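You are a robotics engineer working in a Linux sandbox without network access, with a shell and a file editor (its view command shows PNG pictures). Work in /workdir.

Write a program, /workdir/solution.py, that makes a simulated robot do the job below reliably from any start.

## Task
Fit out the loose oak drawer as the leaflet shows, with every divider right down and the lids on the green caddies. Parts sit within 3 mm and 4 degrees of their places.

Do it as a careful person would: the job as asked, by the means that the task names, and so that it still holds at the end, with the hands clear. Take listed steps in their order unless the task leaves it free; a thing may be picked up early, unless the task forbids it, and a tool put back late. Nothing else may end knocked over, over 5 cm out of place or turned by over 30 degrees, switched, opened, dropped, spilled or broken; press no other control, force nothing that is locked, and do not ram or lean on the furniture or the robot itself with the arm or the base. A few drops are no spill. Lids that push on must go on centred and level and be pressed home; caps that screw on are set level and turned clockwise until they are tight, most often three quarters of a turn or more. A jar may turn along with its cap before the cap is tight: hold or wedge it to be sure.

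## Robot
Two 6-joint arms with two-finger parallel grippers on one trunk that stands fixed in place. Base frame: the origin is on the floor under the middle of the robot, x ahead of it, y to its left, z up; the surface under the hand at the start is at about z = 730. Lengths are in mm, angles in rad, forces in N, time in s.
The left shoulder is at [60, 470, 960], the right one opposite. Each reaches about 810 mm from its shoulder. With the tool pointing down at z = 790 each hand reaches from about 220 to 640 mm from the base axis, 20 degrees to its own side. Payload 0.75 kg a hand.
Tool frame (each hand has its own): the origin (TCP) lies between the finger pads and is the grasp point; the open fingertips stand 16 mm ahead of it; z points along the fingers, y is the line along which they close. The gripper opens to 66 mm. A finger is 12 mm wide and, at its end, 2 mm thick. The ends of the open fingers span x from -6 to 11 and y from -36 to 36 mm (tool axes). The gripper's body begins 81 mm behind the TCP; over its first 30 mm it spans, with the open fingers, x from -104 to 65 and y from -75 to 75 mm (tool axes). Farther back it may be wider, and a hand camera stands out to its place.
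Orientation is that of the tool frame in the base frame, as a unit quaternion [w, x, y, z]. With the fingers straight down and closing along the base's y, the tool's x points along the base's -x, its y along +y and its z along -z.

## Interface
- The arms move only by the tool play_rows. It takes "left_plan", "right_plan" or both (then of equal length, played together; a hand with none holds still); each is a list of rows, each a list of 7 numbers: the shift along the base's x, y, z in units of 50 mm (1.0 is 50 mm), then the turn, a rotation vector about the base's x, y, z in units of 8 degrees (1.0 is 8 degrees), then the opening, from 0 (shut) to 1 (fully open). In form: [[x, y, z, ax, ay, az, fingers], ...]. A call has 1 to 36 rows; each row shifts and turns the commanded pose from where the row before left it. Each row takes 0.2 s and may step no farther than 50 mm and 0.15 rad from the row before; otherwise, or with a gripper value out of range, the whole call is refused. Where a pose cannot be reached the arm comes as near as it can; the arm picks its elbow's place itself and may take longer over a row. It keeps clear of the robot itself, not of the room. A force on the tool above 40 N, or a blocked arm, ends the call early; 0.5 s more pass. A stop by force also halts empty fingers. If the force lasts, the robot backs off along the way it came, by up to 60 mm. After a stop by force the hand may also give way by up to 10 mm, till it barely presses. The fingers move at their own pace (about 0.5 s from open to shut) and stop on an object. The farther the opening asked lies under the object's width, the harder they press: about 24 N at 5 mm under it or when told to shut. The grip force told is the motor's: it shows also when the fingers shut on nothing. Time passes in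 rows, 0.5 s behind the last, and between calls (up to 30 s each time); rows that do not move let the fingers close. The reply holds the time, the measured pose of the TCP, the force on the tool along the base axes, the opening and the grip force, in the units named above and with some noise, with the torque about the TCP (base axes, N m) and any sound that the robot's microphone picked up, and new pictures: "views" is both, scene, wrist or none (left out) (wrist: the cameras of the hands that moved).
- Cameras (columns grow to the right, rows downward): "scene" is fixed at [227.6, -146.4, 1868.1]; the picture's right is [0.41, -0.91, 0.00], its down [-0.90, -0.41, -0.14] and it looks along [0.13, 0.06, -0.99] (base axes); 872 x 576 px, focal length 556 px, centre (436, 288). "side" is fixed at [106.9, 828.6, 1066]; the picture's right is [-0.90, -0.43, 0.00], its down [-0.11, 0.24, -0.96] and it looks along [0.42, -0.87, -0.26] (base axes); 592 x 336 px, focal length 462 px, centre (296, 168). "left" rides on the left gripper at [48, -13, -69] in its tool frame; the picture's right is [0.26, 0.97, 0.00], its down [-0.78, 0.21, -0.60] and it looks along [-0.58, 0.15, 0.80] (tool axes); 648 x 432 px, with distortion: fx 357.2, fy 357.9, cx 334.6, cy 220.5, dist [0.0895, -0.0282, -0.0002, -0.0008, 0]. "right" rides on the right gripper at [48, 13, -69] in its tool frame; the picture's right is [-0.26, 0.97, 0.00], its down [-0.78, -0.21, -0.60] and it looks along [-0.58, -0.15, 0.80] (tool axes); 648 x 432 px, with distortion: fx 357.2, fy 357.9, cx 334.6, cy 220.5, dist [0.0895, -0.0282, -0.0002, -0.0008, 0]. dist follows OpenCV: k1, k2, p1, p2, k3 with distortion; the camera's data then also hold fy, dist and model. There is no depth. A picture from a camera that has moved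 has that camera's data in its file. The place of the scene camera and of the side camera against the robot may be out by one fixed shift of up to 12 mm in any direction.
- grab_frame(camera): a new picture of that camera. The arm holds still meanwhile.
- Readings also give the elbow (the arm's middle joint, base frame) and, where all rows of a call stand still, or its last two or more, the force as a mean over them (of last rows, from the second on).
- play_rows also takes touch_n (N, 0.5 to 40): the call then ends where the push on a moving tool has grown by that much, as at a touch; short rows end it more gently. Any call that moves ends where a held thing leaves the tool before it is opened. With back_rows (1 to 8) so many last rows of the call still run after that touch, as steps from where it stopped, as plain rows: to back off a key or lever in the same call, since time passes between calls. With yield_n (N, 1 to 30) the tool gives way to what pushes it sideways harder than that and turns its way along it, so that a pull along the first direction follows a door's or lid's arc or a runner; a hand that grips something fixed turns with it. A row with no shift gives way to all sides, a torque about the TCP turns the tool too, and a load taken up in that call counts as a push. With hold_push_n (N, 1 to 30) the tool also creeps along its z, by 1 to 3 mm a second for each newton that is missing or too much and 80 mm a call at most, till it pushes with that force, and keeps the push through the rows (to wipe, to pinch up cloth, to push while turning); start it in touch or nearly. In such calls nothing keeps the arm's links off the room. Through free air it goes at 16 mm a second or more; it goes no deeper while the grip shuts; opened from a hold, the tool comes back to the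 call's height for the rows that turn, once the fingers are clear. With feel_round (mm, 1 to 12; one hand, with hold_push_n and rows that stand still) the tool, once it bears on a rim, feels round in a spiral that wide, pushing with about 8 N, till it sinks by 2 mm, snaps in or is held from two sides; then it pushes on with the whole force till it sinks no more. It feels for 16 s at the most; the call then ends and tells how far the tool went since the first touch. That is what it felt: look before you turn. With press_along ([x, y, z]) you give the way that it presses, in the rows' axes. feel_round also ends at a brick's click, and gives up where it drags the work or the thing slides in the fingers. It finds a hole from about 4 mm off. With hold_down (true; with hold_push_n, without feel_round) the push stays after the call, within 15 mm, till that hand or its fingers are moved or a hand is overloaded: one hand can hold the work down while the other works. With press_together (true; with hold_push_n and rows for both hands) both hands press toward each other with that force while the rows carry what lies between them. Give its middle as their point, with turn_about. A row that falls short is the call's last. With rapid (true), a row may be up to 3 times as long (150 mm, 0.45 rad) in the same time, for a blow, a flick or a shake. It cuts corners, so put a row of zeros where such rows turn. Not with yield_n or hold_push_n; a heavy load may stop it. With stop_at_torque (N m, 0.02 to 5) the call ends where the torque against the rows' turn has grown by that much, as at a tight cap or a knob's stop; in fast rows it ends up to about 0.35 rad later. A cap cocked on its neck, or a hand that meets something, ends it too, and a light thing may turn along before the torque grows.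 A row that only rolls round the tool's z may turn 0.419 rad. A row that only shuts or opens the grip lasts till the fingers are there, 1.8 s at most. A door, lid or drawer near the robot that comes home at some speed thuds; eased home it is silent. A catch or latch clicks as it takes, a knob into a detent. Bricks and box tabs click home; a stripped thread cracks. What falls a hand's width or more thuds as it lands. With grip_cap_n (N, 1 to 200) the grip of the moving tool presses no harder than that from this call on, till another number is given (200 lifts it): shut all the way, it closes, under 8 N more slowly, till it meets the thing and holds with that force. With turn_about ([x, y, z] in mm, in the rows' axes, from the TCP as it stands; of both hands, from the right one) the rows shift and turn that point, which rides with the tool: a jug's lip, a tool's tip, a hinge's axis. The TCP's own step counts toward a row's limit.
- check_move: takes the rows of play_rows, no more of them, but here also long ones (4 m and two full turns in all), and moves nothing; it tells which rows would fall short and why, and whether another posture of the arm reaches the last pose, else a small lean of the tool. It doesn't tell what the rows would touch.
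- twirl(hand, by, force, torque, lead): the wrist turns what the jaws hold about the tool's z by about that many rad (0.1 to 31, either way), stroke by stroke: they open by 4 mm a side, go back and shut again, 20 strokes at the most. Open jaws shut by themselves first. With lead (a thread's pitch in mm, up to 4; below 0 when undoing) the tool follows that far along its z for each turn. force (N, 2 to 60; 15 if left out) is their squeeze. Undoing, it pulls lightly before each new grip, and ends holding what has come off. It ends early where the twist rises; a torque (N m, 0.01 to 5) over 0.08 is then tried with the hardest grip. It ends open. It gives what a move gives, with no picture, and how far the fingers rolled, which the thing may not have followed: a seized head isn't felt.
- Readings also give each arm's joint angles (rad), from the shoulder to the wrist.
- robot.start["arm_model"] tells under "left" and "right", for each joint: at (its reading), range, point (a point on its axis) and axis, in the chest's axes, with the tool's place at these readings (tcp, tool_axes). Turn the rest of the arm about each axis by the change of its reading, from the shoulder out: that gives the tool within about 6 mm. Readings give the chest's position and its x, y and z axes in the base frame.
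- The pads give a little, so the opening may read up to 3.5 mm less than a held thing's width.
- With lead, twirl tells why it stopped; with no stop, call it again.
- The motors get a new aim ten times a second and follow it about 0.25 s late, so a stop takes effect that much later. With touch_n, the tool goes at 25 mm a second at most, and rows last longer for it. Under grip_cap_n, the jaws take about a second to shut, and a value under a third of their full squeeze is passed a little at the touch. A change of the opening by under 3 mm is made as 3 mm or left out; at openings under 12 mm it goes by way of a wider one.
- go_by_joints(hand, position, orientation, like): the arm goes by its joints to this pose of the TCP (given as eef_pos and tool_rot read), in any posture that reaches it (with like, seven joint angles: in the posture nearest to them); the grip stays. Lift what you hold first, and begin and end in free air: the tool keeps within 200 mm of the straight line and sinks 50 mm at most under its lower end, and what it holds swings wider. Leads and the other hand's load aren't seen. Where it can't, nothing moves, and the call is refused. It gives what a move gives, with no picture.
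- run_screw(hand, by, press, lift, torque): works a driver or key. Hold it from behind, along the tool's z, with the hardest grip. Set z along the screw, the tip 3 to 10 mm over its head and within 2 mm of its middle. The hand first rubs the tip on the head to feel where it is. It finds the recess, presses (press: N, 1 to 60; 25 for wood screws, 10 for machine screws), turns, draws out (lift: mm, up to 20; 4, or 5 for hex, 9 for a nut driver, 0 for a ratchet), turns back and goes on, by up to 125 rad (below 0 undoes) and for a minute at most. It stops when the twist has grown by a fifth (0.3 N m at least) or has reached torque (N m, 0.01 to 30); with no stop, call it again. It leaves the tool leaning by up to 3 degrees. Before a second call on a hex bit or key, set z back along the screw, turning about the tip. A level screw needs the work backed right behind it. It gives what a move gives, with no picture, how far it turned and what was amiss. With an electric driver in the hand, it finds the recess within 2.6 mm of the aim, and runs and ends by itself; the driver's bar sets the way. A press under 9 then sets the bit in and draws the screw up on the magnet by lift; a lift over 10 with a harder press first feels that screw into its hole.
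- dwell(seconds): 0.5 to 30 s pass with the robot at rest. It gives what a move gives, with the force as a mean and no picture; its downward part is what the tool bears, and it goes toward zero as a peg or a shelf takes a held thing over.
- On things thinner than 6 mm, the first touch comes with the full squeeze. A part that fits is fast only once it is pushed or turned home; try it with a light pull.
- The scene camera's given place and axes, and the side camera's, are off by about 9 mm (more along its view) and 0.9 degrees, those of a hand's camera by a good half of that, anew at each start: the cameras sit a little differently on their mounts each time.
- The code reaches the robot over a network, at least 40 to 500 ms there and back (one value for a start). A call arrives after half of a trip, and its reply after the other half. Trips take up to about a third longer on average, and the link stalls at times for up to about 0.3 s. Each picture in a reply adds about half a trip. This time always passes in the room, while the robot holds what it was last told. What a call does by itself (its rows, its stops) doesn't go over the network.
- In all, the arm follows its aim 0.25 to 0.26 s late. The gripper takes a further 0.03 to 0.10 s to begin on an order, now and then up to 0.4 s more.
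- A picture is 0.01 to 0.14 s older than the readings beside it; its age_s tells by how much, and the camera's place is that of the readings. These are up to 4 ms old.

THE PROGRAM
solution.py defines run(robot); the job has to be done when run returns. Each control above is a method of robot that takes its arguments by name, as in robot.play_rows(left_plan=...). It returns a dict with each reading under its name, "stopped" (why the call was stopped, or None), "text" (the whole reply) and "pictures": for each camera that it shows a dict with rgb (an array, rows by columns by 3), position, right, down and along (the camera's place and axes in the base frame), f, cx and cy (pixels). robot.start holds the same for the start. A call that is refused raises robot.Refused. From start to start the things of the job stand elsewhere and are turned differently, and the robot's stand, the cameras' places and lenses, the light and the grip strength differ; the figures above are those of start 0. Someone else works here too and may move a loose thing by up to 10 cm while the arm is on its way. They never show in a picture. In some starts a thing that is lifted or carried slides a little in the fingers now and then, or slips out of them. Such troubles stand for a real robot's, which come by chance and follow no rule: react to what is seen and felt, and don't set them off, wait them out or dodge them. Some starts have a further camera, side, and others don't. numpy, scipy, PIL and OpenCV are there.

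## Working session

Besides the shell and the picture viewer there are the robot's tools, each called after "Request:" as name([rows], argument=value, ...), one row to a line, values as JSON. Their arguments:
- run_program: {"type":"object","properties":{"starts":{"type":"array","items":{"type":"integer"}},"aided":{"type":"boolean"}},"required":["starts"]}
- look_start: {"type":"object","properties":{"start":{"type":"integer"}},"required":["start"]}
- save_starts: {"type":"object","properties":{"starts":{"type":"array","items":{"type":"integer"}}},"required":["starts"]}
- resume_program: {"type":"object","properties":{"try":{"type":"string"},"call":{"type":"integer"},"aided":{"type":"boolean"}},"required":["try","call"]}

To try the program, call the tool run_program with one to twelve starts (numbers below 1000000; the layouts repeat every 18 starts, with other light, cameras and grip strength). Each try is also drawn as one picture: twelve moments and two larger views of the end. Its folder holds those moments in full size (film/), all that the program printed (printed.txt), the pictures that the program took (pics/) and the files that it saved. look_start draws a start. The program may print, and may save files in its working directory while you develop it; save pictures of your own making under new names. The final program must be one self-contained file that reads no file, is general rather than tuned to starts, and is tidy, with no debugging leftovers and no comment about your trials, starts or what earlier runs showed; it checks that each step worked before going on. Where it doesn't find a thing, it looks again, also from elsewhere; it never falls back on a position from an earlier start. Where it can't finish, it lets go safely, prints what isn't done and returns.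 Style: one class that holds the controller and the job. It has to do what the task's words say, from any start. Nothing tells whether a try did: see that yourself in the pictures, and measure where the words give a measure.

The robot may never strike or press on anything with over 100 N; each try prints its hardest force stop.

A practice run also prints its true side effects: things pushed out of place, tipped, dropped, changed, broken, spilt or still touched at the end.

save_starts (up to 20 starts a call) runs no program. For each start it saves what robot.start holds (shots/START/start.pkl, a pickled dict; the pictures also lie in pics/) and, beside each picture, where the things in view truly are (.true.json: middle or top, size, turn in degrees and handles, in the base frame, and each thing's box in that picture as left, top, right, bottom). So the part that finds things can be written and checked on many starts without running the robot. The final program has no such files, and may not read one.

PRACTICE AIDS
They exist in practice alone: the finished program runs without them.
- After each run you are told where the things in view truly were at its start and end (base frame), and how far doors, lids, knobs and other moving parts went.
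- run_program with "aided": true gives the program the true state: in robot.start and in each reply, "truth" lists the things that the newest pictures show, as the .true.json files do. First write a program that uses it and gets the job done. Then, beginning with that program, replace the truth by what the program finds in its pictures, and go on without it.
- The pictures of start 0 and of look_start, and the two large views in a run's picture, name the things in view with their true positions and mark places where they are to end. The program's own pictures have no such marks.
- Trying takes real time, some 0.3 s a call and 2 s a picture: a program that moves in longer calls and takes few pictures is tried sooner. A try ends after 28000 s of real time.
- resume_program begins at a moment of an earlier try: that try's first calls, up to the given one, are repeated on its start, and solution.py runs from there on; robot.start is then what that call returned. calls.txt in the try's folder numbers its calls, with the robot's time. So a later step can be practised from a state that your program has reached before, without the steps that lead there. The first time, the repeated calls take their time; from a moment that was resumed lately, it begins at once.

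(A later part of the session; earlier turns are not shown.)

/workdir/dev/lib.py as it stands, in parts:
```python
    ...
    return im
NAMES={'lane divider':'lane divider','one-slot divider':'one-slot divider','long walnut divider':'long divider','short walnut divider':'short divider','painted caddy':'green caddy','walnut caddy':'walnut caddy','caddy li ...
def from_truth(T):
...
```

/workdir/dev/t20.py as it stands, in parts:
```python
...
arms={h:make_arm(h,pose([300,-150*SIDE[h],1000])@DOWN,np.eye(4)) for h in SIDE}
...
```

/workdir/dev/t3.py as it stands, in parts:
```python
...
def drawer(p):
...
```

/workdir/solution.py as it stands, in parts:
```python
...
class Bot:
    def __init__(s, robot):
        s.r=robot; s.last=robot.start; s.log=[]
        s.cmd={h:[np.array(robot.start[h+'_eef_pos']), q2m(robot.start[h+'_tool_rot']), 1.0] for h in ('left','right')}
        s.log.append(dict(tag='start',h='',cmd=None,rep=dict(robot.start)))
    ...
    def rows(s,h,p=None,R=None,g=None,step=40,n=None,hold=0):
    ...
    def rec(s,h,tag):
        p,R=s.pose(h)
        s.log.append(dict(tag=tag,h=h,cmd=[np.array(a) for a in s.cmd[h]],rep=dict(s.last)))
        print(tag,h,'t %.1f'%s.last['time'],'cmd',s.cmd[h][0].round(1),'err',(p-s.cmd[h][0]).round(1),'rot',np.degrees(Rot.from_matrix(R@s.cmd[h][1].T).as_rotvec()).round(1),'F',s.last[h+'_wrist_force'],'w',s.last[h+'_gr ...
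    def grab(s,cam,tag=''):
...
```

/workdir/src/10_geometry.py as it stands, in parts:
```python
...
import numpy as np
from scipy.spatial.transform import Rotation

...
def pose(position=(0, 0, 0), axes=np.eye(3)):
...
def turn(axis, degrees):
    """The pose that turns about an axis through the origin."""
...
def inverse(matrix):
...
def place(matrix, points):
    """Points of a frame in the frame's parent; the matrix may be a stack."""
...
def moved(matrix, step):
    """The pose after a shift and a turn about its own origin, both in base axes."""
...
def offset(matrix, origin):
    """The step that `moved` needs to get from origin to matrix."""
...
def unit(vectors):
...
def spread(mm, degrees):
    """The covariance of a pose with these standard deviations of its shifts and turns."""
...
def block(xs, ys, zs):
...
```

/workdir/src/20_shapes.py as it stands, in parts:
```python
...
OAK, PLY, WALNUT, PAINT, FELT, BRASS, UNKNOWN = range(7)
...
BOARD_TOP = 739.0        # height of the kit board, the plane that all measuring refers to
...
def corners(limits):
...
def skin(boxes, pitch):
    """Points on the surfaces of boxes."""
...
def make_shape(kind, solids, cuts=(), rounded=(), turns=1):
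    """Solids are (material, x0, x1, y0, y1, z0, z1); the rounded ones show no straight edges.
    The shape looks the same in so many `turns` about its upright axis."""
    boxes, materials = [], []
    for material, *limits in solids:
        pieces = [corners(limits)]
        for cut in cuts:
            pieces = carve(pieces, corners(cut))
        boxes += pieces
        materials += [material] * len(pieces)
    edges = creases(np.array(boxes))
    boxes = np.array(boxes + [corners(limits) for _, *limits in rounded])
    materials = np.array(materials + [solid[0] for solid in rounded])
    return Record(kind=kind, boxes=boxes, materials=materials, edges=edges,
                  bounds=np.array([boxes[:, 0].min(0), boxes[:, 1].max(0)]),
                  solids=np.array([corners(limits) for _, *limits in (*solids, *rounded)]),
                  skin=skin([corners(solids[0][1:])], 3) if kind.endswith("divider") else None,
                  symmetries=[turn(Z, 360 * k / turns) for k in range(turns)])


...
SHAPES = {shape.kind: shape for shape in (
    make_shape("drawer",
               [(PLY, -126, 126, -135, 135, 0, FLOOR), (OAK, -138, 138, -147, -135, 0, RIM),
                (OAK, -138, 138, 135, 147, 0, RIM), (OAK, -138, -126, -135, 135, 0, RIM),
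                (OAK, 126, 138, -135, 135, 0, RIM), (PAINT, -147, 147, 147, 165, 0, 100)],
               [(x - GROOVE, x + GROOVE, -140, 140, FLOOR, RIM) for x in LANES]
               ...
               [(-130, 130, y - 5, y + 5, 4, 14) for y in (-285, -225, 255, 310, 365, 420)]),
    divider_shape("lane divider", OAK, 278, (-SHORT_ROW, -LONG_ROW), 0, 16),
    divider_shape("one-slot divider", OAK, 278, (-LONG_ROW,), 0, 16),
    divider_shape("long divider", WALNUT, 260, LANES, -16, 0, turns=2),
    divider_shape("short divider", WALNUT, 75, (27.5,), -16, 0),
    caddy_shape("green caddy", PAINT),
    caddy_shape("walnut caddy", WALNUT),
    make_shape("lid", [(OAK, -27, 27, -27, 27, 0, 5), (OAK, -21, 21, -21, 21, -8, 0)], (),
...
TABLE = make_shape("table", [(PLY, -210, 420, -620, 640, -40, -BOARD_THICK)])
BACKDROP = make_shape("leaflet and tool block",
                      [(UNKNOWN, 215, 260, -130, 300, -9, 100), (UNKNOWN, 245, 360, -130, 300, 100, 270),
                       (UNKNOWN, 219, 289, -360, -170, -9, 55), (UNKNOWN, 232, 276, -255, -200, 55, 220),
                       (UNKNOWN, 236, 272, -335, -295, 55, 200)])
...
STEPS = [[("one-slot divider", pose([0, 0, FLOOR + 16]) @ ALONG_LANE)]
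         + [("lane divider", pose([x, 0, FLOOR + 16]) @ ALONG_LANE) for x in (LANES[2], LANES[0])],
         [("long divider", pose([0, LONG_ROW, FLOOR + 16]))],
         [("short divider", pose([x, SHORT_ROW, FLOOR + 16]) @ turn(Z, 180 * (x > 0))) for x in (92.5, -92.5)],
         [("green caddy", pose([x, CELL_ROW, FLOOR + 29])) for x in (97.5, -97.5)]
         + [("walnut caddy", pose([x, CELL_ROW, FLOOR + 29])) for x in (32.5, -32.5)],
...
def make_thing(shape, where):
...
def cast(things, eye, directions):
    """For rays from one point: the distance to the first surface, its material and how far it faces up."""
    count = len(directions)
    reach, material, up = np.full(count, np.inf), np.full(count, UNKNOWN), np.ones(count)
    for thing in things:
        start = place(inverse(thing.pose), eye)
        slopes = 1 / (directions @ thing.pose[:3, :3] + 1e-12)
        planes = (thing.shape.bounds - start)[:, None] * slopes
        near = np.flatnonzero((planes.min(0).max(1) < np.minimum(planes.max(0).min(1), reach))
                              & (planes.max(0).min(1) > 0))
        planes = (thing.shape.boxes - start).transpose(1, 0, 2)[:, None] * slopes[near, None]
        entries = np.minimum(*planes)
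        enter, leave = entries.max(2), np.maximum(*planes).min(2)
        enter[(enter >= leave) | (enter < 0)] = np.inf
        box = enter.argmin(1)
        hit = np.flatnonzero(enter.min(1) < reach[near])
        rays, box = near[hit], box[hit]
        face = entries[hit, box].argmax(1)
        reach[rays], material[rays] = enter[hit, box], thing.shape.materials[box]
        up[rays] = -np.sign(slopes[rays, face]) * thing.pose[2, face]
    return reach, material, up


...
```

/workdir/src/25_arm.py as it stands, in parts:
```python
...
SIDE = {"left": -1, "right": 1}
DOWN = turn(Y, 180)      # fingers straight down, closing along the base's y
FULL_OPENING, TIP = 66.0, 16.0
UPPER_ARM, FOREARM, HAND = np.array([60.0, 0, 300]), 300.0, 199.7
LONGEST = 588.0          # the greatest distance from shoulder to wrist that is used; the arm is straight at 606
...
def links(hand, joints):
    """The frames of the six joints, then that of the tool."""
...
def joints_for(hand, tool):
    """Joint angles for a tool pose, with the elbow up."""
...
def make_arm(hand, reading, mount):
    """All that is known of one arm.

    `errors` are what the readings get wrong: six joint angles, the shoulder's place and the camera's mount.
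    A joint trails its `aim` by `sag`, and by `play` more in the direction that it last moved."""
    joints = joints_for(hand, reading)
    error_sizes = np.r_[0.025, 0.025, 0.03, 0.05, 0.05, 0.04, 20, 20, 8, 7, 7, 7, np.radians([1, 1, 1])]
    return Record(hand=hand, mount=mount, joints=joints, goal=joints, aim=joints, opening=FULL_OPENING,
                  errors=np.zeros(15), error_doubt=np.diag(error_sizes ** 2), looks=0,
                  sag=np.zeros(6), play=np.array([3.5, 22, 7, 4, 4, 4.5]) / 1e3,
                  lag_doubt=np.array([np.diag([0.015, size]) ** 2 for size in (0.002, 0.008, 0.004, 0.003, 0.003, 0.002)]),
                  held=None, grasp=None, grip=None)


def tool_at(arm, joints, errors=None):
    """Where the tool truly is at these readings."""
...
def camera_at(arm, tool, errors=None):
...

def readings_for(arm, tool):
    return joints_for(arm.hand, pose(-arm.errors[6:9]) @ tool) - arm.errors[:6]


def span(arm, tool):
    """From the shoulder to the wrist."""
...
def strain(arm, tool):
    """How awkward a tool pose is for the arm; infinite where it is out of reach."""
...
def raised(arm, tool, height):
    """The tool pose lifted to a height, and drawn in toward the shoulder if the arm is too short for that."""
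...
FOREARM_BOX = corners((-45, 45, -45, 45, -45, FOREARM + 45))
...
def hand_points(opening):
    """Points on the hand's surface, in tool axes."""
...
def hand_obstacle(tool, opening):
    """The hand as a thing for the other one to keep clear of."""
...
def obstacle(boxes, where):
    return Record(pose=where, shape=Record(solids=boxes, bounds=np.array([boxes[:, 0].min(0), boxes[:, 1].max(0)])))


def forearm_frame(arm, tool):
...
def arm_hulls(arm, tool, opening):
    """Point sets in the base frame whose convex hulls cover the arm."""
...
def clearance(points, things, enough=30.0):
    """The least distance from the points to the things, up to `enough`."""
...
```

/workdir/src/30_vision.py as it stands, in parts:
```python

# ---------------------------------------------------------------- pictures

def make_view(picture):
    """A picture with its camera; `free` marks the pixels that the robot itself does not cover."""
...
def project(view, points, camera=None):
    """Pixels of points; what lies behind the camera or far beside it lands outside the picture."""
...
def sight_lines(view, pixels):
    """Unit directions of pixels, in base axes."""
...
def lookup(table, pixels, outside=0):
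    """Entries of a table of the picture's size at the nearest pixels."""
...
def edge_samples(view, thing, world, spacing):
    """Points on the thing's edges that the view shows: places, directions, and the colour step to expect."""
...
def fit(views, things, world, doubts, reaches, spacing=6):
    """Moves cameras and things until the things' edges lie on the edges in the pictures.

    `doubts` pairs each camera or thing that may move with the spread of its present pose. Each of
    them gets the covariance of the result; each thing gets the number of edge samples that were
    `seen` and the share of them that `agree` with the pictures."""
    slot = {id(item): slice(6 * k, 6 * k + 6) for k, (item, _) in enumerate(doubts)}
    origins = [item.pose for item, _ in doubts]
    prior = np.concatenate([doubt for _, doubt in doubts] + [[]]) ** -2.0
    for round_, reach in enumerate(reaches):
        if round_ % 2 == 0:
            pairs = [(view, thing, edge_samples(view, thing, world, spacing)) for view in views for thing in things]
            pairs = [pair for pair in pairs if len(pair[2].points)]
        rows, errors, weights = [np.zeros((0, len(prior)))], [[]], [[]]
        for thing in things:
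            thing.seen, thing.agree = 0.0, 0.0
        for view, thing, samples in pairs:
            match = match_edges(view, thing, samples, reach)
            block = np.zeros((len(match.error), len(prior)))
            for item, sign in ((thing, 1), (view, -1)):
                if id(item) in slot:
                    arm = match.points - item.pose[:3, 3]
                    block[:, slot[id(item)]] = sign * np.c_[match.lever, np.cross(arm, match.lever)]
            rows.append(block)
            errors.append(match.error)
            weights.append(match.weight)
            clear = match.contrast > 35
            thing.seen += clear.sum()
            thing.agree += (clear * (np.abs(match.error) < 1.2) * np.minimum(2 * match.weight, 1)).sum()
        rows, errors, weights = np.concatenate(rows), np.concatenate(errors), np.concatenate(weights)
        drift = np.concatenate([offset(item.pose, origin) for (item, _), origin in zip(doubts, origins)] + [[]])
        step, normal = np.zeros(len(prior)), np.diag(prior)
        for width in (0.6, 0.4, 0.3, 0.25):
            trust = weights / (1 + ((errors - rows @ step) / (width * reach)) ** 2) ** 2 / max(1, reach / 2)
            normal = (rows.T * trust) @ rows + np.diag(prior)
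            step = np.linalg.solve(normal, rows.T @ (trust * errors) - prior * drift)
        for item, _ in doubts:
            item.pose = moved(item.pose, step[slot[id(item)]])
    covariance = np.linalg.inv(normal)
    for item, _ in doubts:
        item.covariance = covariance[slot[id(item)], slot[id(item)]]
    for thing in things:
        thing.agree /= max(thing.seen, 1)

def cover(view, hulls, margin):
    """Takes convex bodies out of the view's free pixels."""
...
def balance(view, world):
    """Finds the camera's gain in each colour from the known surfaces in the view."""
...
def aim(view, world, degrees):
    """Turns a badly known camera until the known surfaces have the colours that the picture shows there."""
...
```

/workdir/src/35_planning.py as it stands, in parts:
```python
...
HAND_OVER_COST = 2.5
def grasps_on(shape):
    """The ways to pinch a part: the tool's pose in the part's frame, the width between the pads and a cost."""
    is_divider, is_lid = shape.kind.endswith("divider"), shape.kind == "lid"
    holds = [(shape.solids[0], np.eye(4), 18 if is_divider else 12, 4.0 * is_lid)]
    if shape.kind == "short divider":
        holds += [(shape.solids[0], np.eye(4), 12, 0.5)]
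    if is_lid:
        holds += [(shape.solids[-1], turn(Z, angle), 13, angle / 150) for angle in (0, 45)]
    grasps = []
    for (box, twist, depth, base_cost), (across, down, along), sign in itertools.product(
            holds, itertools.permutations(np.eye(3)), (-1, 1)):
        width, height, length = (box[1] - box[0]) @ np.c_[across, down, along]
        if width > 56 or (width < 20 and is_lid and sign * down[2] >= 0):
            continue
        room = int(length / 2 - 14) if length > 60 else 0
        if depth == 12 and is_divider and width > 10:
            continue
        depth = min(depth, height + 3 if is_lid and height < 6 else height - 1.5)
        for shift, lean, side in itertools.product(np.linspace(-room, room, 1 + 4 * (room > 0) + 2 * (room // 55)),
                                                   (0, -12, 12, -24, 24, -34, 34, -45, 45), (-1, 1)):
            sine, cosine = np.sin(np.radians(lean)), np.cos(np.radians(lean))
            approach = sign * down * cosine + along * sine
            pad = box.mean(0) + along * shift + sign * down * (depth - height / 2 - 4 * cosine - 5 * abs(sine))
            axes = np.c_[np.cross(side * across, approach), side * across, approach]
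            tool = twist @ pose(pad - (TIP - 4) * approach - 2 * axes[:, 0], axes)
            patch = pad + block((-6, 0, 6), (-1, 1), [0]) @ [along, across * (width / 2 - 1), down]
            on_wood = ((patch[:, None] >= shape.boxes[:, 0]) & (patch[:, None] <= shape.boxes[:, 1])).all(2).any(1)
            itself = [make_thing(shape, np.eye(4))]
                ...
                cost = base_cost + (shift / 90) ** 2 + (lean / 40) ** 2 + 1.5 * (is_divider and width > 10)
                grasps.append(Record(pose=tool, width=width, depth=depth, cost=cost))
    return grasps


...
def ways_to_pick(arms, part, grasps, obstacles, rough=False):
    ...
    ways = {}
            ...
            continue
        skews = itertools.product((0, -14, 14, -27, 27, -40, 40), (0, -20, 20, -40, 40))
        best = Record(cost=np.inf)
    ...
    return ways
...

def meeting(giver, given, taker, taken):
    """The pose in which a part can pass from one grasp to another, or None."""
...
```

View /workdir/pics/a.png

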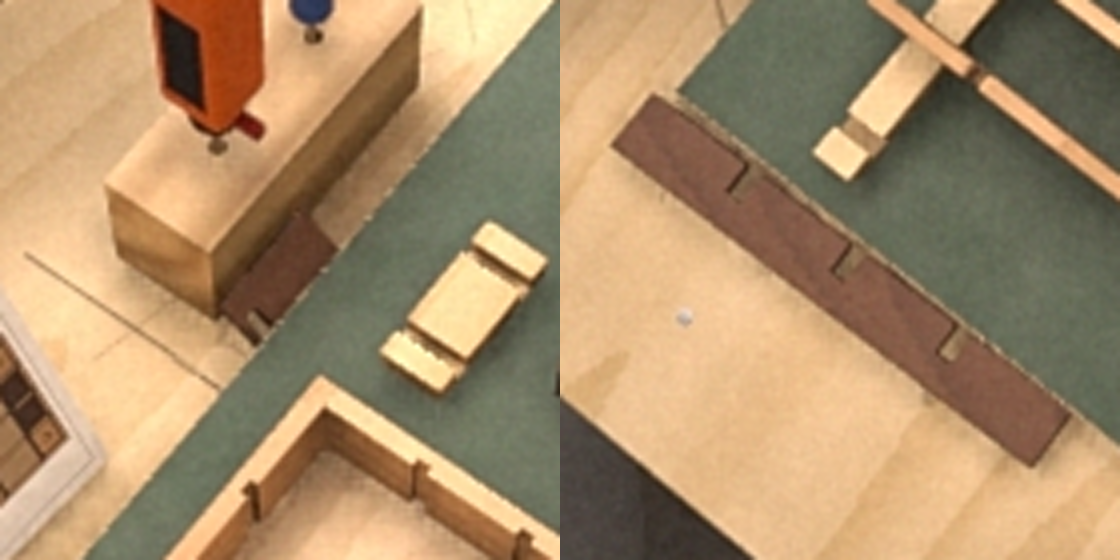

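```bash
cd /workdir
python3 - <<'E'
p='src/35_planning.py'; s=open(p).read()
s=s.replace('''        holds += [(shape.solids[0], np.eye(4), 12, 0.5)]''','''        holds += [(shape.solids[0], np.eye(4), 12, 0.5), (shape.solids[0], np.eye(4), 8, 3)]''')
s=s.replace("if depth == 12 and is_divider and width > 10:","if depth < 18 and is_divider and width > 10:")
s=s.replace("(0, -14, 14, -27, 27, -40, 40)","(0, -14, 14, -26, 26, -36, 36, -45, 45)")
a=s.index("def meeting"); 
s=s[:a]+'''def fit_together(given, taken):
    """Whether two hands have room to hold a part by these two grasps at once."""
    if given.pose[:3, 2] @ taken.pose[:3, 2] > 0.75 and np.linalg.norm(given.pose[:3, 3] - taken.pose[:3, 3]) < 70:
        return False
    return clearance(place(taken.pose, hand_points(taken.width + 16)), [hand_obstacle(given.pose, given.width + 16)], 9) == 9


def meeting(giver, given, taker, taken):
    """The pose in which a part can pass from one grasp to another, or None."""
    wrists = {arm.hand: place(grasp, -HAND * Z) for arm, grasp in ((giver, given), (taker, taken))}
    left = unit(wrists["left"] - wrists["right"])
    up = -given[:3, 2] - taken[:3, 2] + 0.05 * given[:3, 0]
    up = unit(up - left * (left @ up))
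    level = inverse(pose((given[:3, 3] + taken[:3, 3]) / 2, np.c_[np.cross(left, up), left, up]))
    best, least = None, np.inf
    for ahead, yaw, pitch in itertools.product((330, 390), (0, -25, 25), (0, -25)):
        where = pose([ahead, 0, BOARD_TOP + 215]) @ turn(Z, yaw) @ turn(Y, pitch) @ level
        cost = (abs(yaw) + abs(pitch)) / 100
        for (arm, grasp), back in itertools.product(((giver, given), (taker, taken)), (0, 55)):
            cost += strain(arm, where @ grasp @ pose(-back * Z)) if cost < least else 0
        if cost < least:
            best, least = where, cost
    return best


def find_route(arms, grasps, starts, ends):
    """The cheapest series of holds (hand, grasp) that leads from a start to an end by hand-overs, and its cost."""
    def rest(hold):
        return ends[hold].cost if hold in ends else HAND_OVER_COST + cheapest[hold[0]]

    cheapest = {hand: min([way.cost + HAND_OVER_COST * (hold[0] == hand) for hold, way in ends.items()] + [np.inf])
                for hand in arms}
    queue = sorted((way.cost + rest(hold), way.cost, (hold,)) for hold, way in starts.items())
    reached, tries = set(), 0
    while queue and ends and tries < 8000:
        total, cost, route = heapq.heappop(queue)
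        hand, index = route[-1]
        if route[-1] in reached:
            continue
        if len(route) > 1:
            tries += 1
            giver, given, taken = arms[route[-2][0]], grasps[route[-2][1]], grasps[index]
            if not fit_together(given, taken) or meeting(giver, given.pose, arms[hand], taken.pose) is None:
                continue
        if route[-1] in ends:
            return route, total
        reached.add(route[-1])
        for hold in itertools.product([OTHER[hand]], range(len(grasps))):
            if hold in ends or grasps[hold[1]].plain and len(route) < 3:
                onward = cost + HAND_OVER_COST + (0 if hold in ends else grasps[hold[1]].cost / 2)
                heapq.heappush(queue, (onward + rest(hold), onward, route + (hold,)))
    return None, np.inf
'''
s=s.replace("depth=depth, cost=cost))","depth=depth, cost=cost,\n                                     plain=lean in (0, -34, 34) and cost < 3.2 and depth > 11.5 + is_divider))")
open(p,'w').write(s)
p='src/25_arm.py'; s=open(p).read()
s=s.replace('''DOWN = turn''','''OTHER = {"left": "right", "right": "left"}
DOWN = turn''')
open(p,'w').write(s)
E
(python3 dev/t20.py 1 4 8  > /tmp/a.txt &  python3 dev/t20.py 9 10 14 > /tmp/b.txt; wait); cat /tmp/a.txt /tmp/b.txt
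```

```text
1 [520.    2.5] on@0 l 2.4|la@90 l 2.4|lo@125 l 3.1|['sh@0 *-118/0 inf', 'sh@90 *rlrl 13.6', 'sh@125 *rlrl 13.0']|sh@0 r 1.8|gr@90 r 1.2|li@0 r 1.8 13s
4 [520.  -48.5] on@90 l 1.0|la@125 l 2.1|la@0 l 1.9|lo@0 lr 3.5|['sh@0 *-0/0 inf', 'sh@90 *-0/32 inf', 'sh@125 *-0/67 inf']|gr@0 r 2.0 10s
8 [520.    1.5] on@0 l 2.4|la@90 l 2.4|lo@125 l 2.2|['sh@0 *-99/0 inf', 'sh@90 rlrl 9.9', 'sh@125 rlrl 9.0']|sh@0 r 2.0|gr@90 r 1.2|wa@0 r 2.1|li@0 r 1.8 9s
9 [570.  -48.5] on@90 l 2.1|la@125 lr 3.6|la@90 l 1.0|lo@0 lr 3.5|['sh@0 *-55/0 inf', 'sh@90 *rlr 14.9', 'sh@125 rlr 9.3']|sh@125 *r 4.8|gr@90 r 1.2|wa@0 r 1.5|li@0 r 2.3 15s
10 [520.  -48.5] on@125 lr 4.7|la@125 l 2.1|la@0 l 1.9|lo@0 lr 3.5|['sh@0 *-117/0 inf', 'sh@90 *rlr 10.8', 'sh@125 *r 8.3']|gr@0 r 1.8 19s
14 [470.    1.5] la@90 l 1.2|lo@90 l 1.9|['sh@0 rlrl 11.6', 'sh@90 rlr 8.8', 'sh@125 r 7.8']|gr@0 r 1.6|gr@0 r 1.7 7s
```

```bash
cd /workdir; python3 - <<'E'
p='src/30_vision.py'; s=open(p).read()
s=s.replace('''    `doubts` pairs each camera or thing that may move with the spread of its present pose. Each of
    them gets the covariance of the result; each thing gets the number of edge samples that were
    `seen` and the share of them that `agree` with the pictures."""''','''    `doubts` pairs each camera or thing that may move with the covariance of its present pose. Each of
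    them gets the covariance of the result; each view and thing gets the number of edge samples that
    were `seen` and the share of them that `agree` with the pictures."""''')
s=s.replace('''    prior = np.concatenate([doubt for _, doubt in doubts] + [[]]) ** -2.0
''','''    prior = block_diag(np.zeros((0, 0)), *[np.linalg.inv(doubt) for _, doubt in doubts])
''')
s=s.replace('''        for thing in things:
            thing.seen, thing.agree = 0.0, 0.0''','''        for item in views + things:
            item.seen, item.agree = 0.0, 0.0''')
s=s.replace('''            thing.seen += clear.sum()
            thing.agree += (clear * (np.abs(match.error) < 1.2) * np.minimum(2 * match.weight, 1)).sum()''','''            for item in (view, thing):
                item.seen += clear.sum()
                item.agree += (clear * (np.abs(match.error) < 1.2) * np.minimum(2 * match.weight, 1)).sum()''')
s=s.replace("np.zeros(len(prior)), np.diag(prior)","np.zeros(len(prior)), prior")
s=s.replace("/ max(1, reach / 2)","/ max(2, reach)")
s=s.replace("@ rows + np.diag(prior)","@ rows + prior").replace("- prior * drift)","- prior @ drift)")
s=s.replace('''    for thing in things:
        thing.agree /= max(thing.seen, 1)''','''    for item in views + things:
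        item.agree /= max(item.seen, 1)''')
s=s.replace("block = np.zeros((len(match.error), len(prior)))","levers = np.zeros((len(match.error), len(prior)))").replace("block[:, slot[id(item)]]","levers[:, slot[id(item)]]").replace("rows.append(block)","rows.append(levers)")
open(p,'w').write(s)
p='src/10_geometry.py'; s=open(p).read()
s=s.replace("from scipy.spatial","from scipy.linalg import block_diag\nfrom scipy.spatial")
open(p,'w').write(s)
p='src/25_arm.py'; s=open(p).read()
s=s.replace('''    return Record(pose=where, shape=Record(solids=boxes, bounds=np.array([boxes[:, 0].min(0), boxes[:, 1].max(0)])))''','''    return Record(pose=where, shape=Record(solids=boxes, boxes=boxes, materials=np.full(len(boxes), UNKNOWN),
                                           bounds=np.array([boxes[:, 0].min(0), boxes[:, 1].max(0)])))''')
s=s.replace('''def readings_for''','''def sensitivity(arm):
    """How the hand's camera moves with each of the arm's errors."""
    cameras = [camera_at(arm, tool_at(arm, arm.joints, errors), errors)
               for errors in arm.errors + 1e-5 * np.eye(16, 15)]
    return np.array([offset(camera, cameras[-1]) for camera in cameras[:-1]]).T / 1e-5


def readings_for''')
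s=s.replace('''held=None, grasp=None, grip=None)''','''held=None, grasp=None, grip=None, lens=None)''')
open(p,'w').write(s)
p='src/20_shapes.py'; s=open(p).read()
s=s.replace('''skin=skin([corners(solids[0][1:])], 3) if kind.endswith("divider") else None,''','''skin=skin([corners(solids[0][1:])], 3) if kind.endswith("divider") else None,
                  outline=skin([corners(limits) for _, *limits in (*solids, *rounded)], 18),''')
open(p,'w').write(s)
E
cat > src/50_job.py <<'E'


# ---------------------------------------------------------------- the controller and the job

class Trouble(Exception):
    """A step did not go as planned; the things have to be looked for anew."""


class DrawerFitter:
    """Moves the two arms, keeps a model of the bench from the pictures, and fits out the drawer."""

    def __init__(self, robot):
        self.robot, self.reply = robot, robot.start
        self.arms = {}
        for hand in SIDE:
            lens = make_view(robot.start["pictures"][hand])
            self.arms[hand] = make_arm(hand, self.reading(hand), inverse(self.reading(hand)) @ lens.pose)
            self.arms[hand].lens = lens
        self.scene = self.board = self.drawer = None
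        self.parts = []
        self.grasps = {kind: grasps_on(SHAPES[kind]) for kind in {kind for step in STEPS for kind, _ in step}}
        self.drawn = np.eye(4)

    # ------------------------------------------------------------ moving

    def reading(self, hand):
        w, *xyz = self.reply[hand + "_tool_rot"]
        return pose(self.reply[hand + "_eef_pos"], Rotation.from_quat([*xyz, w]).as_matrix())

    def sense(self, reply):
        self.reply = reply
        for arm in self.arms.values():
            arm.joints = joints_for(arm.hand, self.reading(arm.hand))
            if arm.held:
                arm.held.pose = self.tool(arm) @ arm.grip

    def tool(self, arm):
        return tool_at(arm, arm.joints)

    def width(self, arm):
        return self.reply[arm.hand + "_gripper_width"]

    def play(self, arm, rows):
        for first in range(0, len(rows), 36):
            plan = [[*map(float, row), arm.opening / FULL_OPENING] for row in rows[first:first + 36]]
            self.sense(self.robot.play_rows(**{arm.hand + "_plan": plan}))
            if self.reply["stopped"]:
                arm.goal, arm.aim = arm.joints, arm.joints + arm.sag
                arm.lag_doubt[:, 0, 0] += 0.01 ** 2
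                raise Trouble(f"the {arm.hand} arm was stopped: {self.reply['stopped']}")

    def drive(self, arm, path, pace=40.0, touching=False):
        """Leads the joints through a list of readings, at so many mm a row, allowing for their friction.

        While `touching` something the path goes on from the last goal, so that the push is kept."""
        begin = arm.joints
        at = arm.goal if touching else begin
        lag, aims, heading = arm.aim - at, [arm.aim], np.zeros(6)
        for joints in path:
            moving = np.abs(joints - at) > 0.0008
            heading = np.where(moving, np.sign(joints - at), heading)
            needed = np.where(moving, arm.sag + arm.play * heading, np.clip(lag, arm.sag - arm.play, arm.sag + arm.play))
            aims += [at + needed] * bool(np.abs(needed - lag).max() > 0.004) + [joints + needed]
            at, lag = joints, needed
        commands = [links(arm.hand, arm.aim)[-1]]
        for before, after in zip(aims, aims[1:]):
            trace = [links(arm.hand, joints)[-1] for joints in np.linspace(before, after, 5)]
            steps = np.array([offset(b, a) for a, b in zip(trace, trace[1:])])
            size = 4 * max(np.linalg.norm(steps[:, :3], axis=1).max(), 330 * np.linalg.norm(steps[:, 3:], axis=1).max())
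            count = int(size / pace) + 1
            commands += [links(arm.hand, joints)[-1] for joints in np.linspace(before, after, count + 1)[1:]]
        arm.goal, arm.aim = at, aims[-1]
        self.play(arm, [offset(b, a) / np.repeat([50, np.radians(8)], 3) for a, b in zip(commands, commands[1:])])
        if not touching:
            self.learn_lag(arm, heading, arm.joints - begin)

    def learn_lag(self, arm, heading, travelled):
        """Updates each joint's sag and play from where a free move has ended."""
        arm.lag_doubt += np.diag([0.016, 0.005]) ** 2 * np.abs(travelled).sum() + np.diag([5e-4, 2e-4]) ** 2
        for joint in np.flatnonzero(heading):
            factors = np.array([1, heading[joint]])
            surprise = (arm.aim - arm.joints - arm.sag - arm.play * heading)[joint]
            if abs(travelled[joint]) > 0.001 or surprise * heading[joint] > 0:
                doubt = arm.lag_doubt[joint]
                gain = doubt @ factors / (factors @ doubt @ factors + 0.002 ** 2)
                arm.sag[joint] += gain[0] * surprise
                arm.play[joint] = np.clip(arm.play[joint] + gain[1] * surprise, 0.001, 0.045)
                doubt -= np.outer(gain, factors @ doubt)

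    def line(self, arm, start, end, pitch=25.0):
        """The readings along a straight move of the tool."""
        step = offset(end, start)
        count = int(max(np.linalg.norm(step[:3]), 200 * np.linalg.norm(step[3:])) / pitch) + 1
        return [readings_for(arm, moved(start, step * k / count)) for k in range(1, count + 1)]

    def move(self, arm, tool, pace=15.0):
        self.drive(arm, self.line(arm, self.tool(arm), tool), pace)

    def settle(self, arm, tool, tolerance=1.0, lever=60.0, tries=4):
        """Moves to a pose until points `lever` mm from the tool are within the tolerance."""
        for _ in range(tries):
            error = offset(tool, self.tool(arm))
            if max(np.linalg.norm(error[:3]), lever * np.linalg.norm(error[3:])) < tolerance:
                return
            self.move(arm, tool)

    def fingers(self, arm, opening):
        arm.opening = min(opening, FULL_OPENING)
        self.play(arm, [np.zeros(6)] * 2)

    def surroundings(self, *but):
        """The known things, except some."""
        fixed = [make_thing(TABLE, self.board.pose), make_thing(BACKDROP, self.board.pose), self.board, self.drawer]
        return [thing for thing in fixed + self.parts if not any(thing is other for other in but)]

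    def other_arm(self, arm):
        """The other arm as obstacles."""
        other = self.arms[OTHER[arm.hand]]
        tool = self.tool(other)
        return [hand_obstacle(tool, self.width(other)), obstacle(FOREARM_BOX[None], forearm_frame(other, tool))]

    def body_points(self, arm, opening):
        points = hand_points(opening)
        return np.r_[points, place(arm.grip, arm.held.shape.outline)] if arm.held else points

    def way_to(self, arm, end, opening):
        """A path of readings to a pose, over the things and past the other arm, and by how much it is too tight."""
        start, points = self.tool(arm), self.body_points(arm, opening)
        obstacles = self.surroundings(arm.held) + self.other_arm(arm)
        ends = [(tool[:3, 3], clearance(place(tool, points), obstacles)) for tool in (start, end)]
        best, least = None, np.inf
        for back, height in itertools.product((0, 80), BOARD_TOP + np.array([0, 110, 150, 200, 260, 340])):
            stops = [start, *[raised(arm, tool @ pose(-back * Z), height) for tool in (start, end)], end]
            first, last = readings_for(arm, stops[1]), readings_for(arm, stops[2])
            rise, fall = self.line(arm, *stops[:2]), self.line(arm, *stops[2:])
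            lack = 0
            for joints in [*np.linspace(first, last, int(np.abs(last - first).max() / 0.07) + 2), *rise, *fall]:
                tool = tool_at(arm, joints)
                wanted = min(25, *[0.8 * room + 0.15 * np.linalg.norm(tool[:3, 3] - spot) for spot, room in ends])
                lack = max(lack, wanted - clearance(place(tool, points), obstacles, wanted))
                if lack >= least:
                    break
            if lack < least:
                best, least = rise + [last] + fall, lack
            if least < 1:
                break
        return best, least

    def travel(self, arm, tool, opening=None):
        """Takes the hand through free air to a pose."""
        opening = arm.opening if opening is None else opening
        widest = max(opening, self.width(arm))
        path, lack = self.way_to(arm, tool, widest)
        other = self.arms[OTHER[arm.hand]]
        if lack > 8 and not other.held and not self.is_parked(other):
            self.park(other)
            path, lack = self.way_to(arm, tool, widest)
        arm.opening = opening
        self.drive(arm, path, 32 if arm.held else 42)

    def parking(self, arm):
        return pose([230, -600 * SIDE[arm.hand], 1040]) @ turn(Z, -40 * SIDE[arm.hand]) @ DOWN

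    def is_parked(self, arm):
        return np.linalg.norm(offset(self.tool(arm), self.parking(arm))[:3]) < 60

    def park(self, arm):
        """Takes an arm out to its side, where it hides nothing from the scene camera."""
        if self.is_parked(arm):
            return
        if self.board is None:
            above = raised(arm, self.tool(arm), 1020)
            self.drive(arm, self.line(arm, self.tool(arm), above) + [readings_for(arm, self.parking(arm))])
        else:
            self.drive(arm, self.way_to(arm, self.parking(arm), max(arm.opening, self.width(arm)))[0])

    # ------------------------------------------------------------ looking

    def picture(self, camera):
        """A new view, with the robot's own arms masked out."""
        self.sense(self.robot.grab_frame(camera=camera))
        view = make_view(self.reply["pictures"][camera])
        view.arm = self.arms.get(camera)
        if view.arm:
            view.levers = sensitivity(view.arm)
            view.pose = view.expected = camera_at(view.arm, self.tool(view.arm))
            view.doubt = view.levers @ view.arm.error_doubt @ view.levers.T + spread(0.7, 0.13)
        elif self.scene:
            view.pose = self.scene.pose
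        for arm in self.arms.values():
            hulls = arm_hulls(arm, self.tool(arm), self.width(arm))
            cover(view, hulls[:2] if arm is view.arm else hulls, 6 if arm.looks > 3 else 16)
        return view

    def calibrate(self, view):
        """Corrects an arm's errors by where its camera has turned out to be."""
        arm = view.arm
        gain = arm.error_doubt @ view.levers.T @ np.linalg.inv(view.doubt)
        change = gain @ offset(view.pose, view.expected)
        arm.errors = arm.errors + change
        arm.error_doubt += np.diag((0.08 * change) ** 2) - gain @ (view.doubt - view.covariance) @ gain.T
        arm.error_doubt[:9, :9] += np.diag([0.0004] * 6 + [0.15] * 3) ** 2
        arm.looks += 1

    def look(self, arms, doubts=()):
        """Takes pictures with hand cameras and fits the cameras, the drawer and the things in doubt to them."""
        views = [self.picture(arm.hand) for arm in arms]
        world = self.surroundings()
        doubts = [(self.drawer, spread((2, 2, 0.1), (0.04, 0.04, 0.6))), *doubts]
        things = [self.board] + [thing for thing, _ in doubts]
        before = [thing.pose for thing in things]
        unsure = max(np.sqrt(view.doubt[3:, 3:].trace()) for view in views)
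        for view in views:
            if unsure > np.radians(1.5):
                aim(view, world, min(8.0, 2.5 * np.degrees(unsure)))
            balance(view, world)
        reaches = (16, 12, 9, 7) * bool(unsure > np.radians(0.6)) + (8, 6, 4, 3, 2, 1.5)
        fit(views, things, world, doubts + [(view, view.doubt) for view in views], reaches)
        for view in views:
            if view.agree > 0.6 and view.seen > 60:
                self.calibrate(view)
        for thing, old in zip(things, before):
            if thing.agree < 0.5:
                thing.pose = old
        self.carry_fitted()
        return views

    def carry_fitted(self):
        """Lets the parts in the drawer follow it."""
        for part in self.parts:
            if part.seat is not None:
                part.pose = self.drawer.pose @ part.seat

    def viewpoint(self, arm, points, normals, distances=(190, 250, 320), yaws=range(0, 360, 20), room=25.0):
        """The tool pose from which the hand's camera best shows points on surfaces with these normals."""
        lens = Record(**{**vars(arm.lens), "pose": camera_at(arm, np.eye(4)), "free": arm.lens.free.copy()})
        cover(lens, arm_hulls(arm, np.eye(4), FULL_OPENING)[:2], 12)
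        lens.free[:15] = lens.free[-15:] = lens.free[:, :15] = lens.free[:, -15:] = False
        ahead = [lens.pose[:3, 3] + distance * sight_lines(lens, np.array([lens.centre[0], row]))
                 for distance in distances for row in (95, 190)]
        obstacles, body = self.surroundings() + self.other_arm(arm), hand_points(FULL_OPENING)
        solid = [thing for thing in obstacles if thing.shape is not BACKDROP]
        options = []
        for yaw, lean, spot in itertools.product(yaws, (0, -17, 17), ahead):
            tool = pose(points.mean(0)) @ turn(Z, yaw) @ DOWN @ turn(Y, lean) @ pose(-spot)
            rays = place(tool, lens.pose[:3, 3]) - points
            length = np.linalg.norm(rays, axis=1)
            worth = np.sqrt(np.clip((rays * normals).sum(1) / length, 0, 0.7)) * 250 / (length + 80)
            worth *= lookup(lens.free, project(lens, place(inverse(tool), points)))
            if worth.any() and np.linalg.norm(span(arm, tool)) < LONGEST:
                cost = 0.03 * strain(arm, tool) + 0.015 * np.abs(readings_for(arm, tool) - arm.joints).sum()
                options.append((worth.mean() - cost, cost, worth, rays, tool))
        best, most = None, 0
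        for bound, cost, worth, rays, tool in sorted(options, key=lambda option: -option[0]):
            if bound <= most:
                break
            if clearance(place(tool, body), obstacles, room) == room:
                shown = cast(solid, points[0] + rays[0], -unit(rays))[0] > np.linalg.norm(rays, axis=1) - 3
                if (worth * shown).mean() - cost > most:
                    best, most = tool, (worth * shown).mean() - cost
        return best

    def take_bearings(self):
        """Has each hand look at the bench from several sides, which tells the errors of its arm."""
        for arm in self.arms.values():
            side = -SIDE[arm.hand]
            for along, yaws in ((110, (-40, -20, 0)), (290, (30, 50, 70)), (60, (-110, -90, -70)),
                                (270, (-20, 0, 20)), (150, (-160, -140, -120))):
                points = place(self.board.pose, block((-120, 0, 120), side * (along + np.array([-90, 0, 90])), [45]))
                tool = self.viewpoint(arm, points, Z, (300, 380), side * np.array(yaws), 70 if arm.looks < 2 else 40)
                if tool is not None:
                    self.travel(arm, tool, FULL_OPENING)
                    self.look([arm])
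            self.park(arm)
E
cat > dev/wrap.py <<'E'


# ======================= development wrapper (not part of the final program)
import pickle as _pk, time as _tm, traceback as _tb, zlib as _zl, base64 as _b64
np.set_printoptions(linewidth=220, suppress=True, precision=1)
NAMES={'lane divider':'lane divider','one-slot divider':'one-slot divider','long walnut divider':'long divider','short walnut divider':'short divider','painted caddy':'green caddy','walnut caddy':'walnut caddy','caddy lid':'lid','loose oak drawer':'drawer','drawer kit board':'board'}
def from_truth(T):
    out=[]
    for x in T:
        if x['name'] not in NAMES: continue
        k=NAMES[x['name']]; P=pose(x['centre'])@turn(Z,x['yaw'])
        if k=='drawer': P=P@turn(Z,180)@pose([0,-23.5,-50])
        if k=='board': P=P@turn(Z,90)@pose([0,0,-2])
        if k=='lid': P=P@pose([0,0,-7.5])
        if x['tilt']>80: P=P@turn(X,90)
        t=make_thing(SHAPES[k],P); t.tilt=x['tilt']; t.seat=None; out.append(t)
    return out
def draw(view,things,world,scale=1.5,label=''):
    im=view.rgb.copy(); im[~view.free]=im[~view.free]//2+[40,0,40]
    im=cv2.resize(im,None,fx=scale,fy=scale,interpolation=cv2.INTER_CUBIC)
    for t in things:
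        s=edge_samples(view,t,world,5)
        for u in (project(view,place(t.pose,s.points))+.5)*scale-.5: cv2.circle(im,tuple((u*16).round().astype(int)),12,(0,0,255),-1,cv2.LINE_AA,4)
    cv2.putText(im,label,(4,14),0,.5,(255,255,0))
    return im
def six(v): return np.r_[v[:3],np.degrees(v[3:])].round(1)
class Spy:
    def __init__(s,robot): s.robot=robot; s.start=robot.start; s.Refused=robot.Refused; s.calls=[]; s.n=0
    def __getattr__(s,name):
        def f(**kw):
            r=getattr(s.robot,name)(**kw); s.n+=1
            q=dict(r)
            if q.get('pictures'): q['pictures']={c:{**p,'rgb':cv2.imencode('.png',np.asarray(p['rgb']))[1]} for c,p in q['pictures'].items()}
            s.calls.append((name,kw,q)); return r
        return f
class Dev(DrawerFitter):
    shots=0; quiet=False
    def note(s,*a):
        print('[%d t%.0f]'%(s.robot.n,s.reply['time']),*a,file=s.out,flush=True)
    def use_truth(s):
        s.sense(s.robot.grab_frame(camera='scene')); T=from_truth(s.reply['truth'])
        s.board=[t for t in T if t.kind=='board'][0]; s.drawer=[t for t in T if t.kind=='drawer'][0]
        s.parts=[t for t in T if t.kind in s.grasps]
    def look(s,arms,doubts=(),**kw):
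        doubts=list(doubts); old=[t.pose for t,_ in doubts]; d0=s.drawer.pose
        views=super().look(arms,doubts,**kw)
        for v in views:
            s.shots+=1
            s.note(' look#%d'%s.shots,v.arm.hand,'agree %.2f/%d'%(v.agree,v.seen),'cam',six(offset(v.pose,v.expected)),'drawer %.2f/%d'%(s.drawer.agree,s.drawer.seen),six(offset(s.drawer.pose,d0))[[0,1,5]])
            cv2.imwrite('v%03d.jpg'%s.shots,draw(v,[s.board,s.drawer]+[t for t,_ in doubts],s.surroundings(),1.5,str(s.shots))[...,::-1])
        for (t,_),o in zip(doubts,old): s.note('   ',t.kind,'%.2f/%d'%(t.agree,t.seen),'moved',six(offset(t.pose,o)),'sd',six(np.sqrt(np.diag(t.covariance))*10)/10)
        return views
    def checkpoint(s,name):
        st={k:v for k,v in vars(s).items() if k in('arms','scene','board','drawer','parts','drawn','shots')}
        class P(_pk.Pickler):
            def persistent_id(_,o):
                for k,v in SHAPES.items():
                    if o is v: return k
                if isinstance(o,np.ndarray) and o.size>50000: return ('big',o.shape,o.dtype.str)
        with open('cp_%s_%d.pkl'%(name,s.robot.n),'wb') as f: P(f).dump(st)
    def restore(s,blob):
        import io
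        class U(_pk.Unpickler):
            def persistent_load(_,k): return np.ones(k[1],k[2]) if isinstance(k,tuple) else SHAPES[k]
        st=U(io.BytesIO(_zl.decompress(_b64.b64decode(blob)))).load(); s.robot.n=CALL0
        vars(s).update(st); s.sense(s.robot.start)
def run(robot):
    spy=Spy(robot); t0=_tm.time()
    if STATE:
        class Fake:
            pass
        spy.start=dict(robot.start); spy.start['pictures']={h:dict(right=X,down=Y,along=Z,position=0*Z,rgb=np.zeros((4,4,3),np.uint8),f=1,cx=1,cy=1) for h in SIDE}
    d=Dev(spy); d.out=open('out.txt','w')
    if STATE: d.restore(STATE)
    try: main(d)
    except Exception:
        print(_tb.format_exc()[-900:]); d.note(_tb.format_exc())
    finally:
        d.note('end, real %.0f s, cpu %.0f s'%(_tm.time()-t0,_tm.process_time())); _pk.dump((dict(robot.start),spy.calls),open('calls.pkl','wb'))
E
cat > dev/mk.py <<'E'
# usage: mk.py experiment [checkpoint.pkl]
import sys,glob,zlib,base64,re
s=''.join(open(f).read() for f in sorted(glob.glob('/workdir/src/*.py')))
s=s.split('\n\ndef run(robot)')[0]
s+=open('/workdir/dev/wrap.py').read()
if len(sys.argv)>2:
    s+='STATE=%r\nCALL0=%s\n'%(base64.b64encode(zlib.compress(open(sys.argv[2],'rb').read())).decode(),re.findall(r'_(\d+)\.pkl',sys.argv[2])[0])
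else: s+='STATE=None\n'
s+=open('/workdir/dev/%s.py'%sys.argv[1]).read()
open('/workdir/solution.py','w').write(s); compile(s,'solution.py','exec')
E
cat > dev/x1.py <<'E'
def main(d):
    for a in d.arms.values(): d.park(a)
    d.use_truth()
    d.take_bearings()
    for a in d.arms.values(): d.note(a.hand,a.errors*np.r_[[1e3]*6,[1]*6,[1e3]*3],'sd',np.sqrt(np.diag(a.error_doubt))*np.r_[[1e3]*6,[1]*6,[1e3]*3],a.sag*1e3,a.play*1e3)
    d.checkpoint('cal')
E
python3 dev/mk.py x1
```

```text
(no output)
```

Request:
run_program(starts=[2], aided=true)

```text
start 2: the program crashed; ended at 10 s after 3 calls; force stops 0; side effects: none; picture: runs/009_start2/film.png
truly, at the start (base frame, mm): lane divider middle [417.0, 425.0, 759.0], turned 0.0 degrees; one-slot divider middle [417.0, 315.0, 759.0], turned 0.0 degrees; lane divider middle [417.0, 370.0, 759.0], turned 0.0 degrees; long walnut divider middle [417.0, 480.0, 759.0], turned 0.0 degrees; short walnut divider middle [582.0, -159.0, 755.0], turned 60.0 degrees; short walnut divider middle [474.0, -254.0, 755.0], turned -40.0 degrees; painted caddy middle [291.0, -231.0, 768.0], turned -71.0 degrees; walnut caddy middle [305.0, -327.0, 768.0], turned -19.0 degrees; walnut caddy middle [372.0, -214.0, 768.0], turned -159.0 degrees; painted caddy middle [527.0, -419.0, 765.0], turned -123.0 degrees; caddy lid middle [398.0, -366.0, 754.0], turned 137.0 degrees; caddy lid middle [495.0, -325.0, 754.0], turned -82.0 degrees; loose oak drawer middle [420.0, 76.0, 789.0], turned -180.0 degrees; drawer kit board middle [425.0, 60.0, 741.0], turned -90.0 degrees; electric cross screwdriver middle [679.0, -167.0, 889.0], turned -90.0 degrees
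truly, at the end (base frame, mm): lane divider middle [417.0, 425.0, 759.0], turned 0.0 degrees; one-slot divider middle [417.0, 315.0, 759.0], turned 0.0 degrees; lane divider middle [417.0, 370.0, 759.0], turned 0.0 degrees; long walnut divider middle [417.0, 480.0, 759.0], turned 0.0 degrees; short walnut divider middle [582.0, -159.0, 755.0], turned 60.0 degrees; short walnut divider middle [474.0, -254.0, 755.0], turned -40.0 degrees; painted caddy middle [291.0, -231.0, 768.0], turned -71.0 degrees; walnut caddy middle [305.0, -327.0, 768.0], turned -19.0 degrees; walnut caddy middle [372.0, -214.0, 768.0], turned -159.0 degrees; painted caddy middle [527.0, -419.0, 765.0], turned -123.0 degrees; caddy lid middle [398.0, -366.0, 754.0], turned 137.0 degrees; caddy lid middle [495.0, -325.0, 754.0], turned -82.0 degrees
in(d)
         ~~~~^^^
  File "solution.py", line 1100, in main
    d.use_truth()
    ~~~~~~~~~~~^^
  File "solution.py", line 1058, in use_truth
    s.sense(s.robot.grab_frame(camera='scene')); T=from_truth(s.reply['truth'])
    ~~~~~~~^^^^^^^^^^^^^^^^^^^^^^^^^^^^^^^^^^^^
  File "solution.py", line 776, in sense
    arm.joints = joints_for(arm.hand, self.reading(arm.hand))
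                                      ~~~~~~~~~~~~^^^^^^^^^^
  File "solution.py", line 770, in reading
    w, *xyz = self.reply[hand + "_tool_rot"]
              ~~~~~~~~~~^^^^^^^^^^^^^^^^^^^^
KeyError: 'left_tool_rot'

Traceback (most recent call last):
  File "solution.py", line 1092, in run
    try: main(d)
         ~~~~^^^
  File "solution.py", line 1100, in main
    d.use_truth()
    ~~~~~~~~~~~^^
  File "solution.py", line 1058, in use_truth
    s.sense(s.robot.grab_frame(camera='scene')); T=from_truth(s.reply['truth'])
    ~~~~~~~^^^^^^^^^^^^^^^^^^^^^^^^^^^^^^^^^^^^
  File "solution.py", line 776, in sense
    arm.joints = joints_for(arm.hand, self.reading(arm.hand))
                                      ~~~~~~~~~~~~^^^^^^^^^^
  File "solution.py", line 770, in reading
    w, *xyz = self.reply[hand + "_tool_rot"]
              ~~~~~~~~~~^^^^^^^^^^^^^^^^^^^^
KeyError: 'left_tool_rot'

During handling of the above exception, another exception occurred:

Traceback (most recent call last):
  File "solution.py", line 1094, in run
    print(_tb.format_exc()[-900:]); d.note(_tb.format_exc())
                                    ~~~~~~^^^^^^^^^^^^^^^^^^
  File "solution.py", line 1056, in note
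    print('[%d t%.0f]'%(s.robot.n,s.reply['time']),*a,file=s.out,flush=True)
                                  ~~~~~~~^^^^^^^^
KeyError: 'time'

During handling of the above exception, another exception occurred:

Traceback (most recent call last):
  File "solution.py", line 1096, in run
    d.note('end, real %.0f s, cpu %.0f s'%(_tm.time()-t0,_tm.process_time())); _pk.dump((dict(robot.start),spy.calls),open('calls.pkl','wb'))
    ~~~~~~^^^^^^^^^^^^^^^^^^^^^^^^^^^^^^^^^^^^^^^^^^^^^^^^^^^^^^^^^^^^^^^^^^^
  File "solution.py", line 1056, in note
    print('[%d t%.0f]'%(s.robot.n,s.reply['time']),*a,file=s.out,flush=True)
                                  ~~~~~~~^^^^^^^^
KeyError: 'time'
```

```bash
cd /workdir; python3 - <<'E'
p='src/50_job.py'; s=open(p).read()
s=s.replace('''        self.sense(self.robot.grab_frame(camera=camera))
        view = make_view(self.reply["pictures"][camera])
        view.arm = self.arms.get(camera)
        if view.arm:
''','''        view = make_view(self.robot.grab_frame(camera=camera)["pictures"][camera])
        view.arm = self.arms.get(camera)
        if view.arm:
            view.arm.joints = joints_for(camera, view.pose @ inverse(view.arm.mount))
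''')
open(p,'w').write(s)
p='dev/wrap.py'; s=open(p).read()
s=s.replace("s.sense(s.robot.grab_frame(camera='scene')); T=from_truth(s.reply['truth'])","T=from_truth(s.robot.grab_frame(camera='scene')['truth'])")
open(p,'w').write(s)
E
python3 dev/mk.py x1
```

```text
(no output)
```

Request:
run_program(starts=[2], aided=true)

```text
start 2: the program ran to its end; ended at 10 s after 3 calls; force stops 0; side effects: none; picture: runs/010_start2/film.png
truly, at the start (base frame, mm): lane divider middle [417.0, 425.0, 759.0], turned 0.0 degrees; one-slot divider middle [417.0, 315.0, 759.0], turned 0.0 degrees; lane divider middle [417.0, 370.0, 759.0], turned 0.0 degrees; long walnut divider middle [417.0, 480.0, 759.0], turned 0.0 degrees; short walnut divider middle [582.0, -159.0, 755.0], turned 60.0 degrees; short walnut divider middle [474.0, -254.0, 755.0], turned -40.0 degrees; painted caddy middle [291.0, -231.0, 768.0], turned -71.0 degrees; walnut caddy middle [305.0, -327.0, 768.0], turned -19.0 degrees; walnut caddy middle [372.0, -214.0, 768.0], turned -159.0 degrees; painted caddy middle [527.0, -419.0, 765.0], turned -123.0 degrees; caddy lid middle [398.0, -366.0, 754.0], turned 137.0 degrees; caddy lid middle [495.0, -325.0, 754.0], turned -82.0 degrees; loose oak drawer middle [420.0, 76.0, 789.0], turned -180.0 degrees; drawer kit board middle [425.0, 60.0, 741.0], turned -90.0 degrees; electric cross screwdriver middle [679.0, -167.0, 889.0], turned -90.0 degrees
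truly, at the end (base frame, mm): lane divider middle [417.0, 425.0, 759.0], turned 0.0 degrees; one-slot divider middle [417.0, 315.0, 759.0], turned 0.0 degrees; lane divider middle [417.0, 370.0, 759.0], turned 0.0 degrees; long walnut divider middle [417.0, 480.0, 759.0], turned 0.0 degrees; short walnut divider middle [582.0, -159.0, 755.0], turned 60.0 degrees; short walnut divider middle [474.0, -254.0, 755.0], turned -40.0 degrees; painted caddy middle [291.0, -231.0, 768.0], turned -71.0 degrees; walnut caddy middle [305.0, -327.0, 768.0], turned -19.0 degrees; walnut caddy middle [372.0, -214.0, 768.0], turned -159.0 degrees; painted caddy middle [527.0, -419.0, 765.0], turned -123.0 degrees; caddy lid middle [398.0, -366.0, 754.0], turned 137.0 degrees; caddy lid middle [495.0, -325.0, 754.0], turned -82.0 degrees
Traceback (most recent call last):
  File "solution.py", line 1092, in run
    try: main(d)
         ~~~~^^^
  File "solution.py", line 1100, in main
    d.use_truth()
    ~~~~~~~~~~~^^
  File "solution.py", line 1059, in use_truth
    s.board=[t for t in T if t.kind=='board'][0]; s.drawer=[t for t in T if t.kind=='drawer'][0]
            ~~~~~~~~~~~~~~~~~~~~~~~~~~~~~~~~~^^^
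IndexError: list index out of range
```

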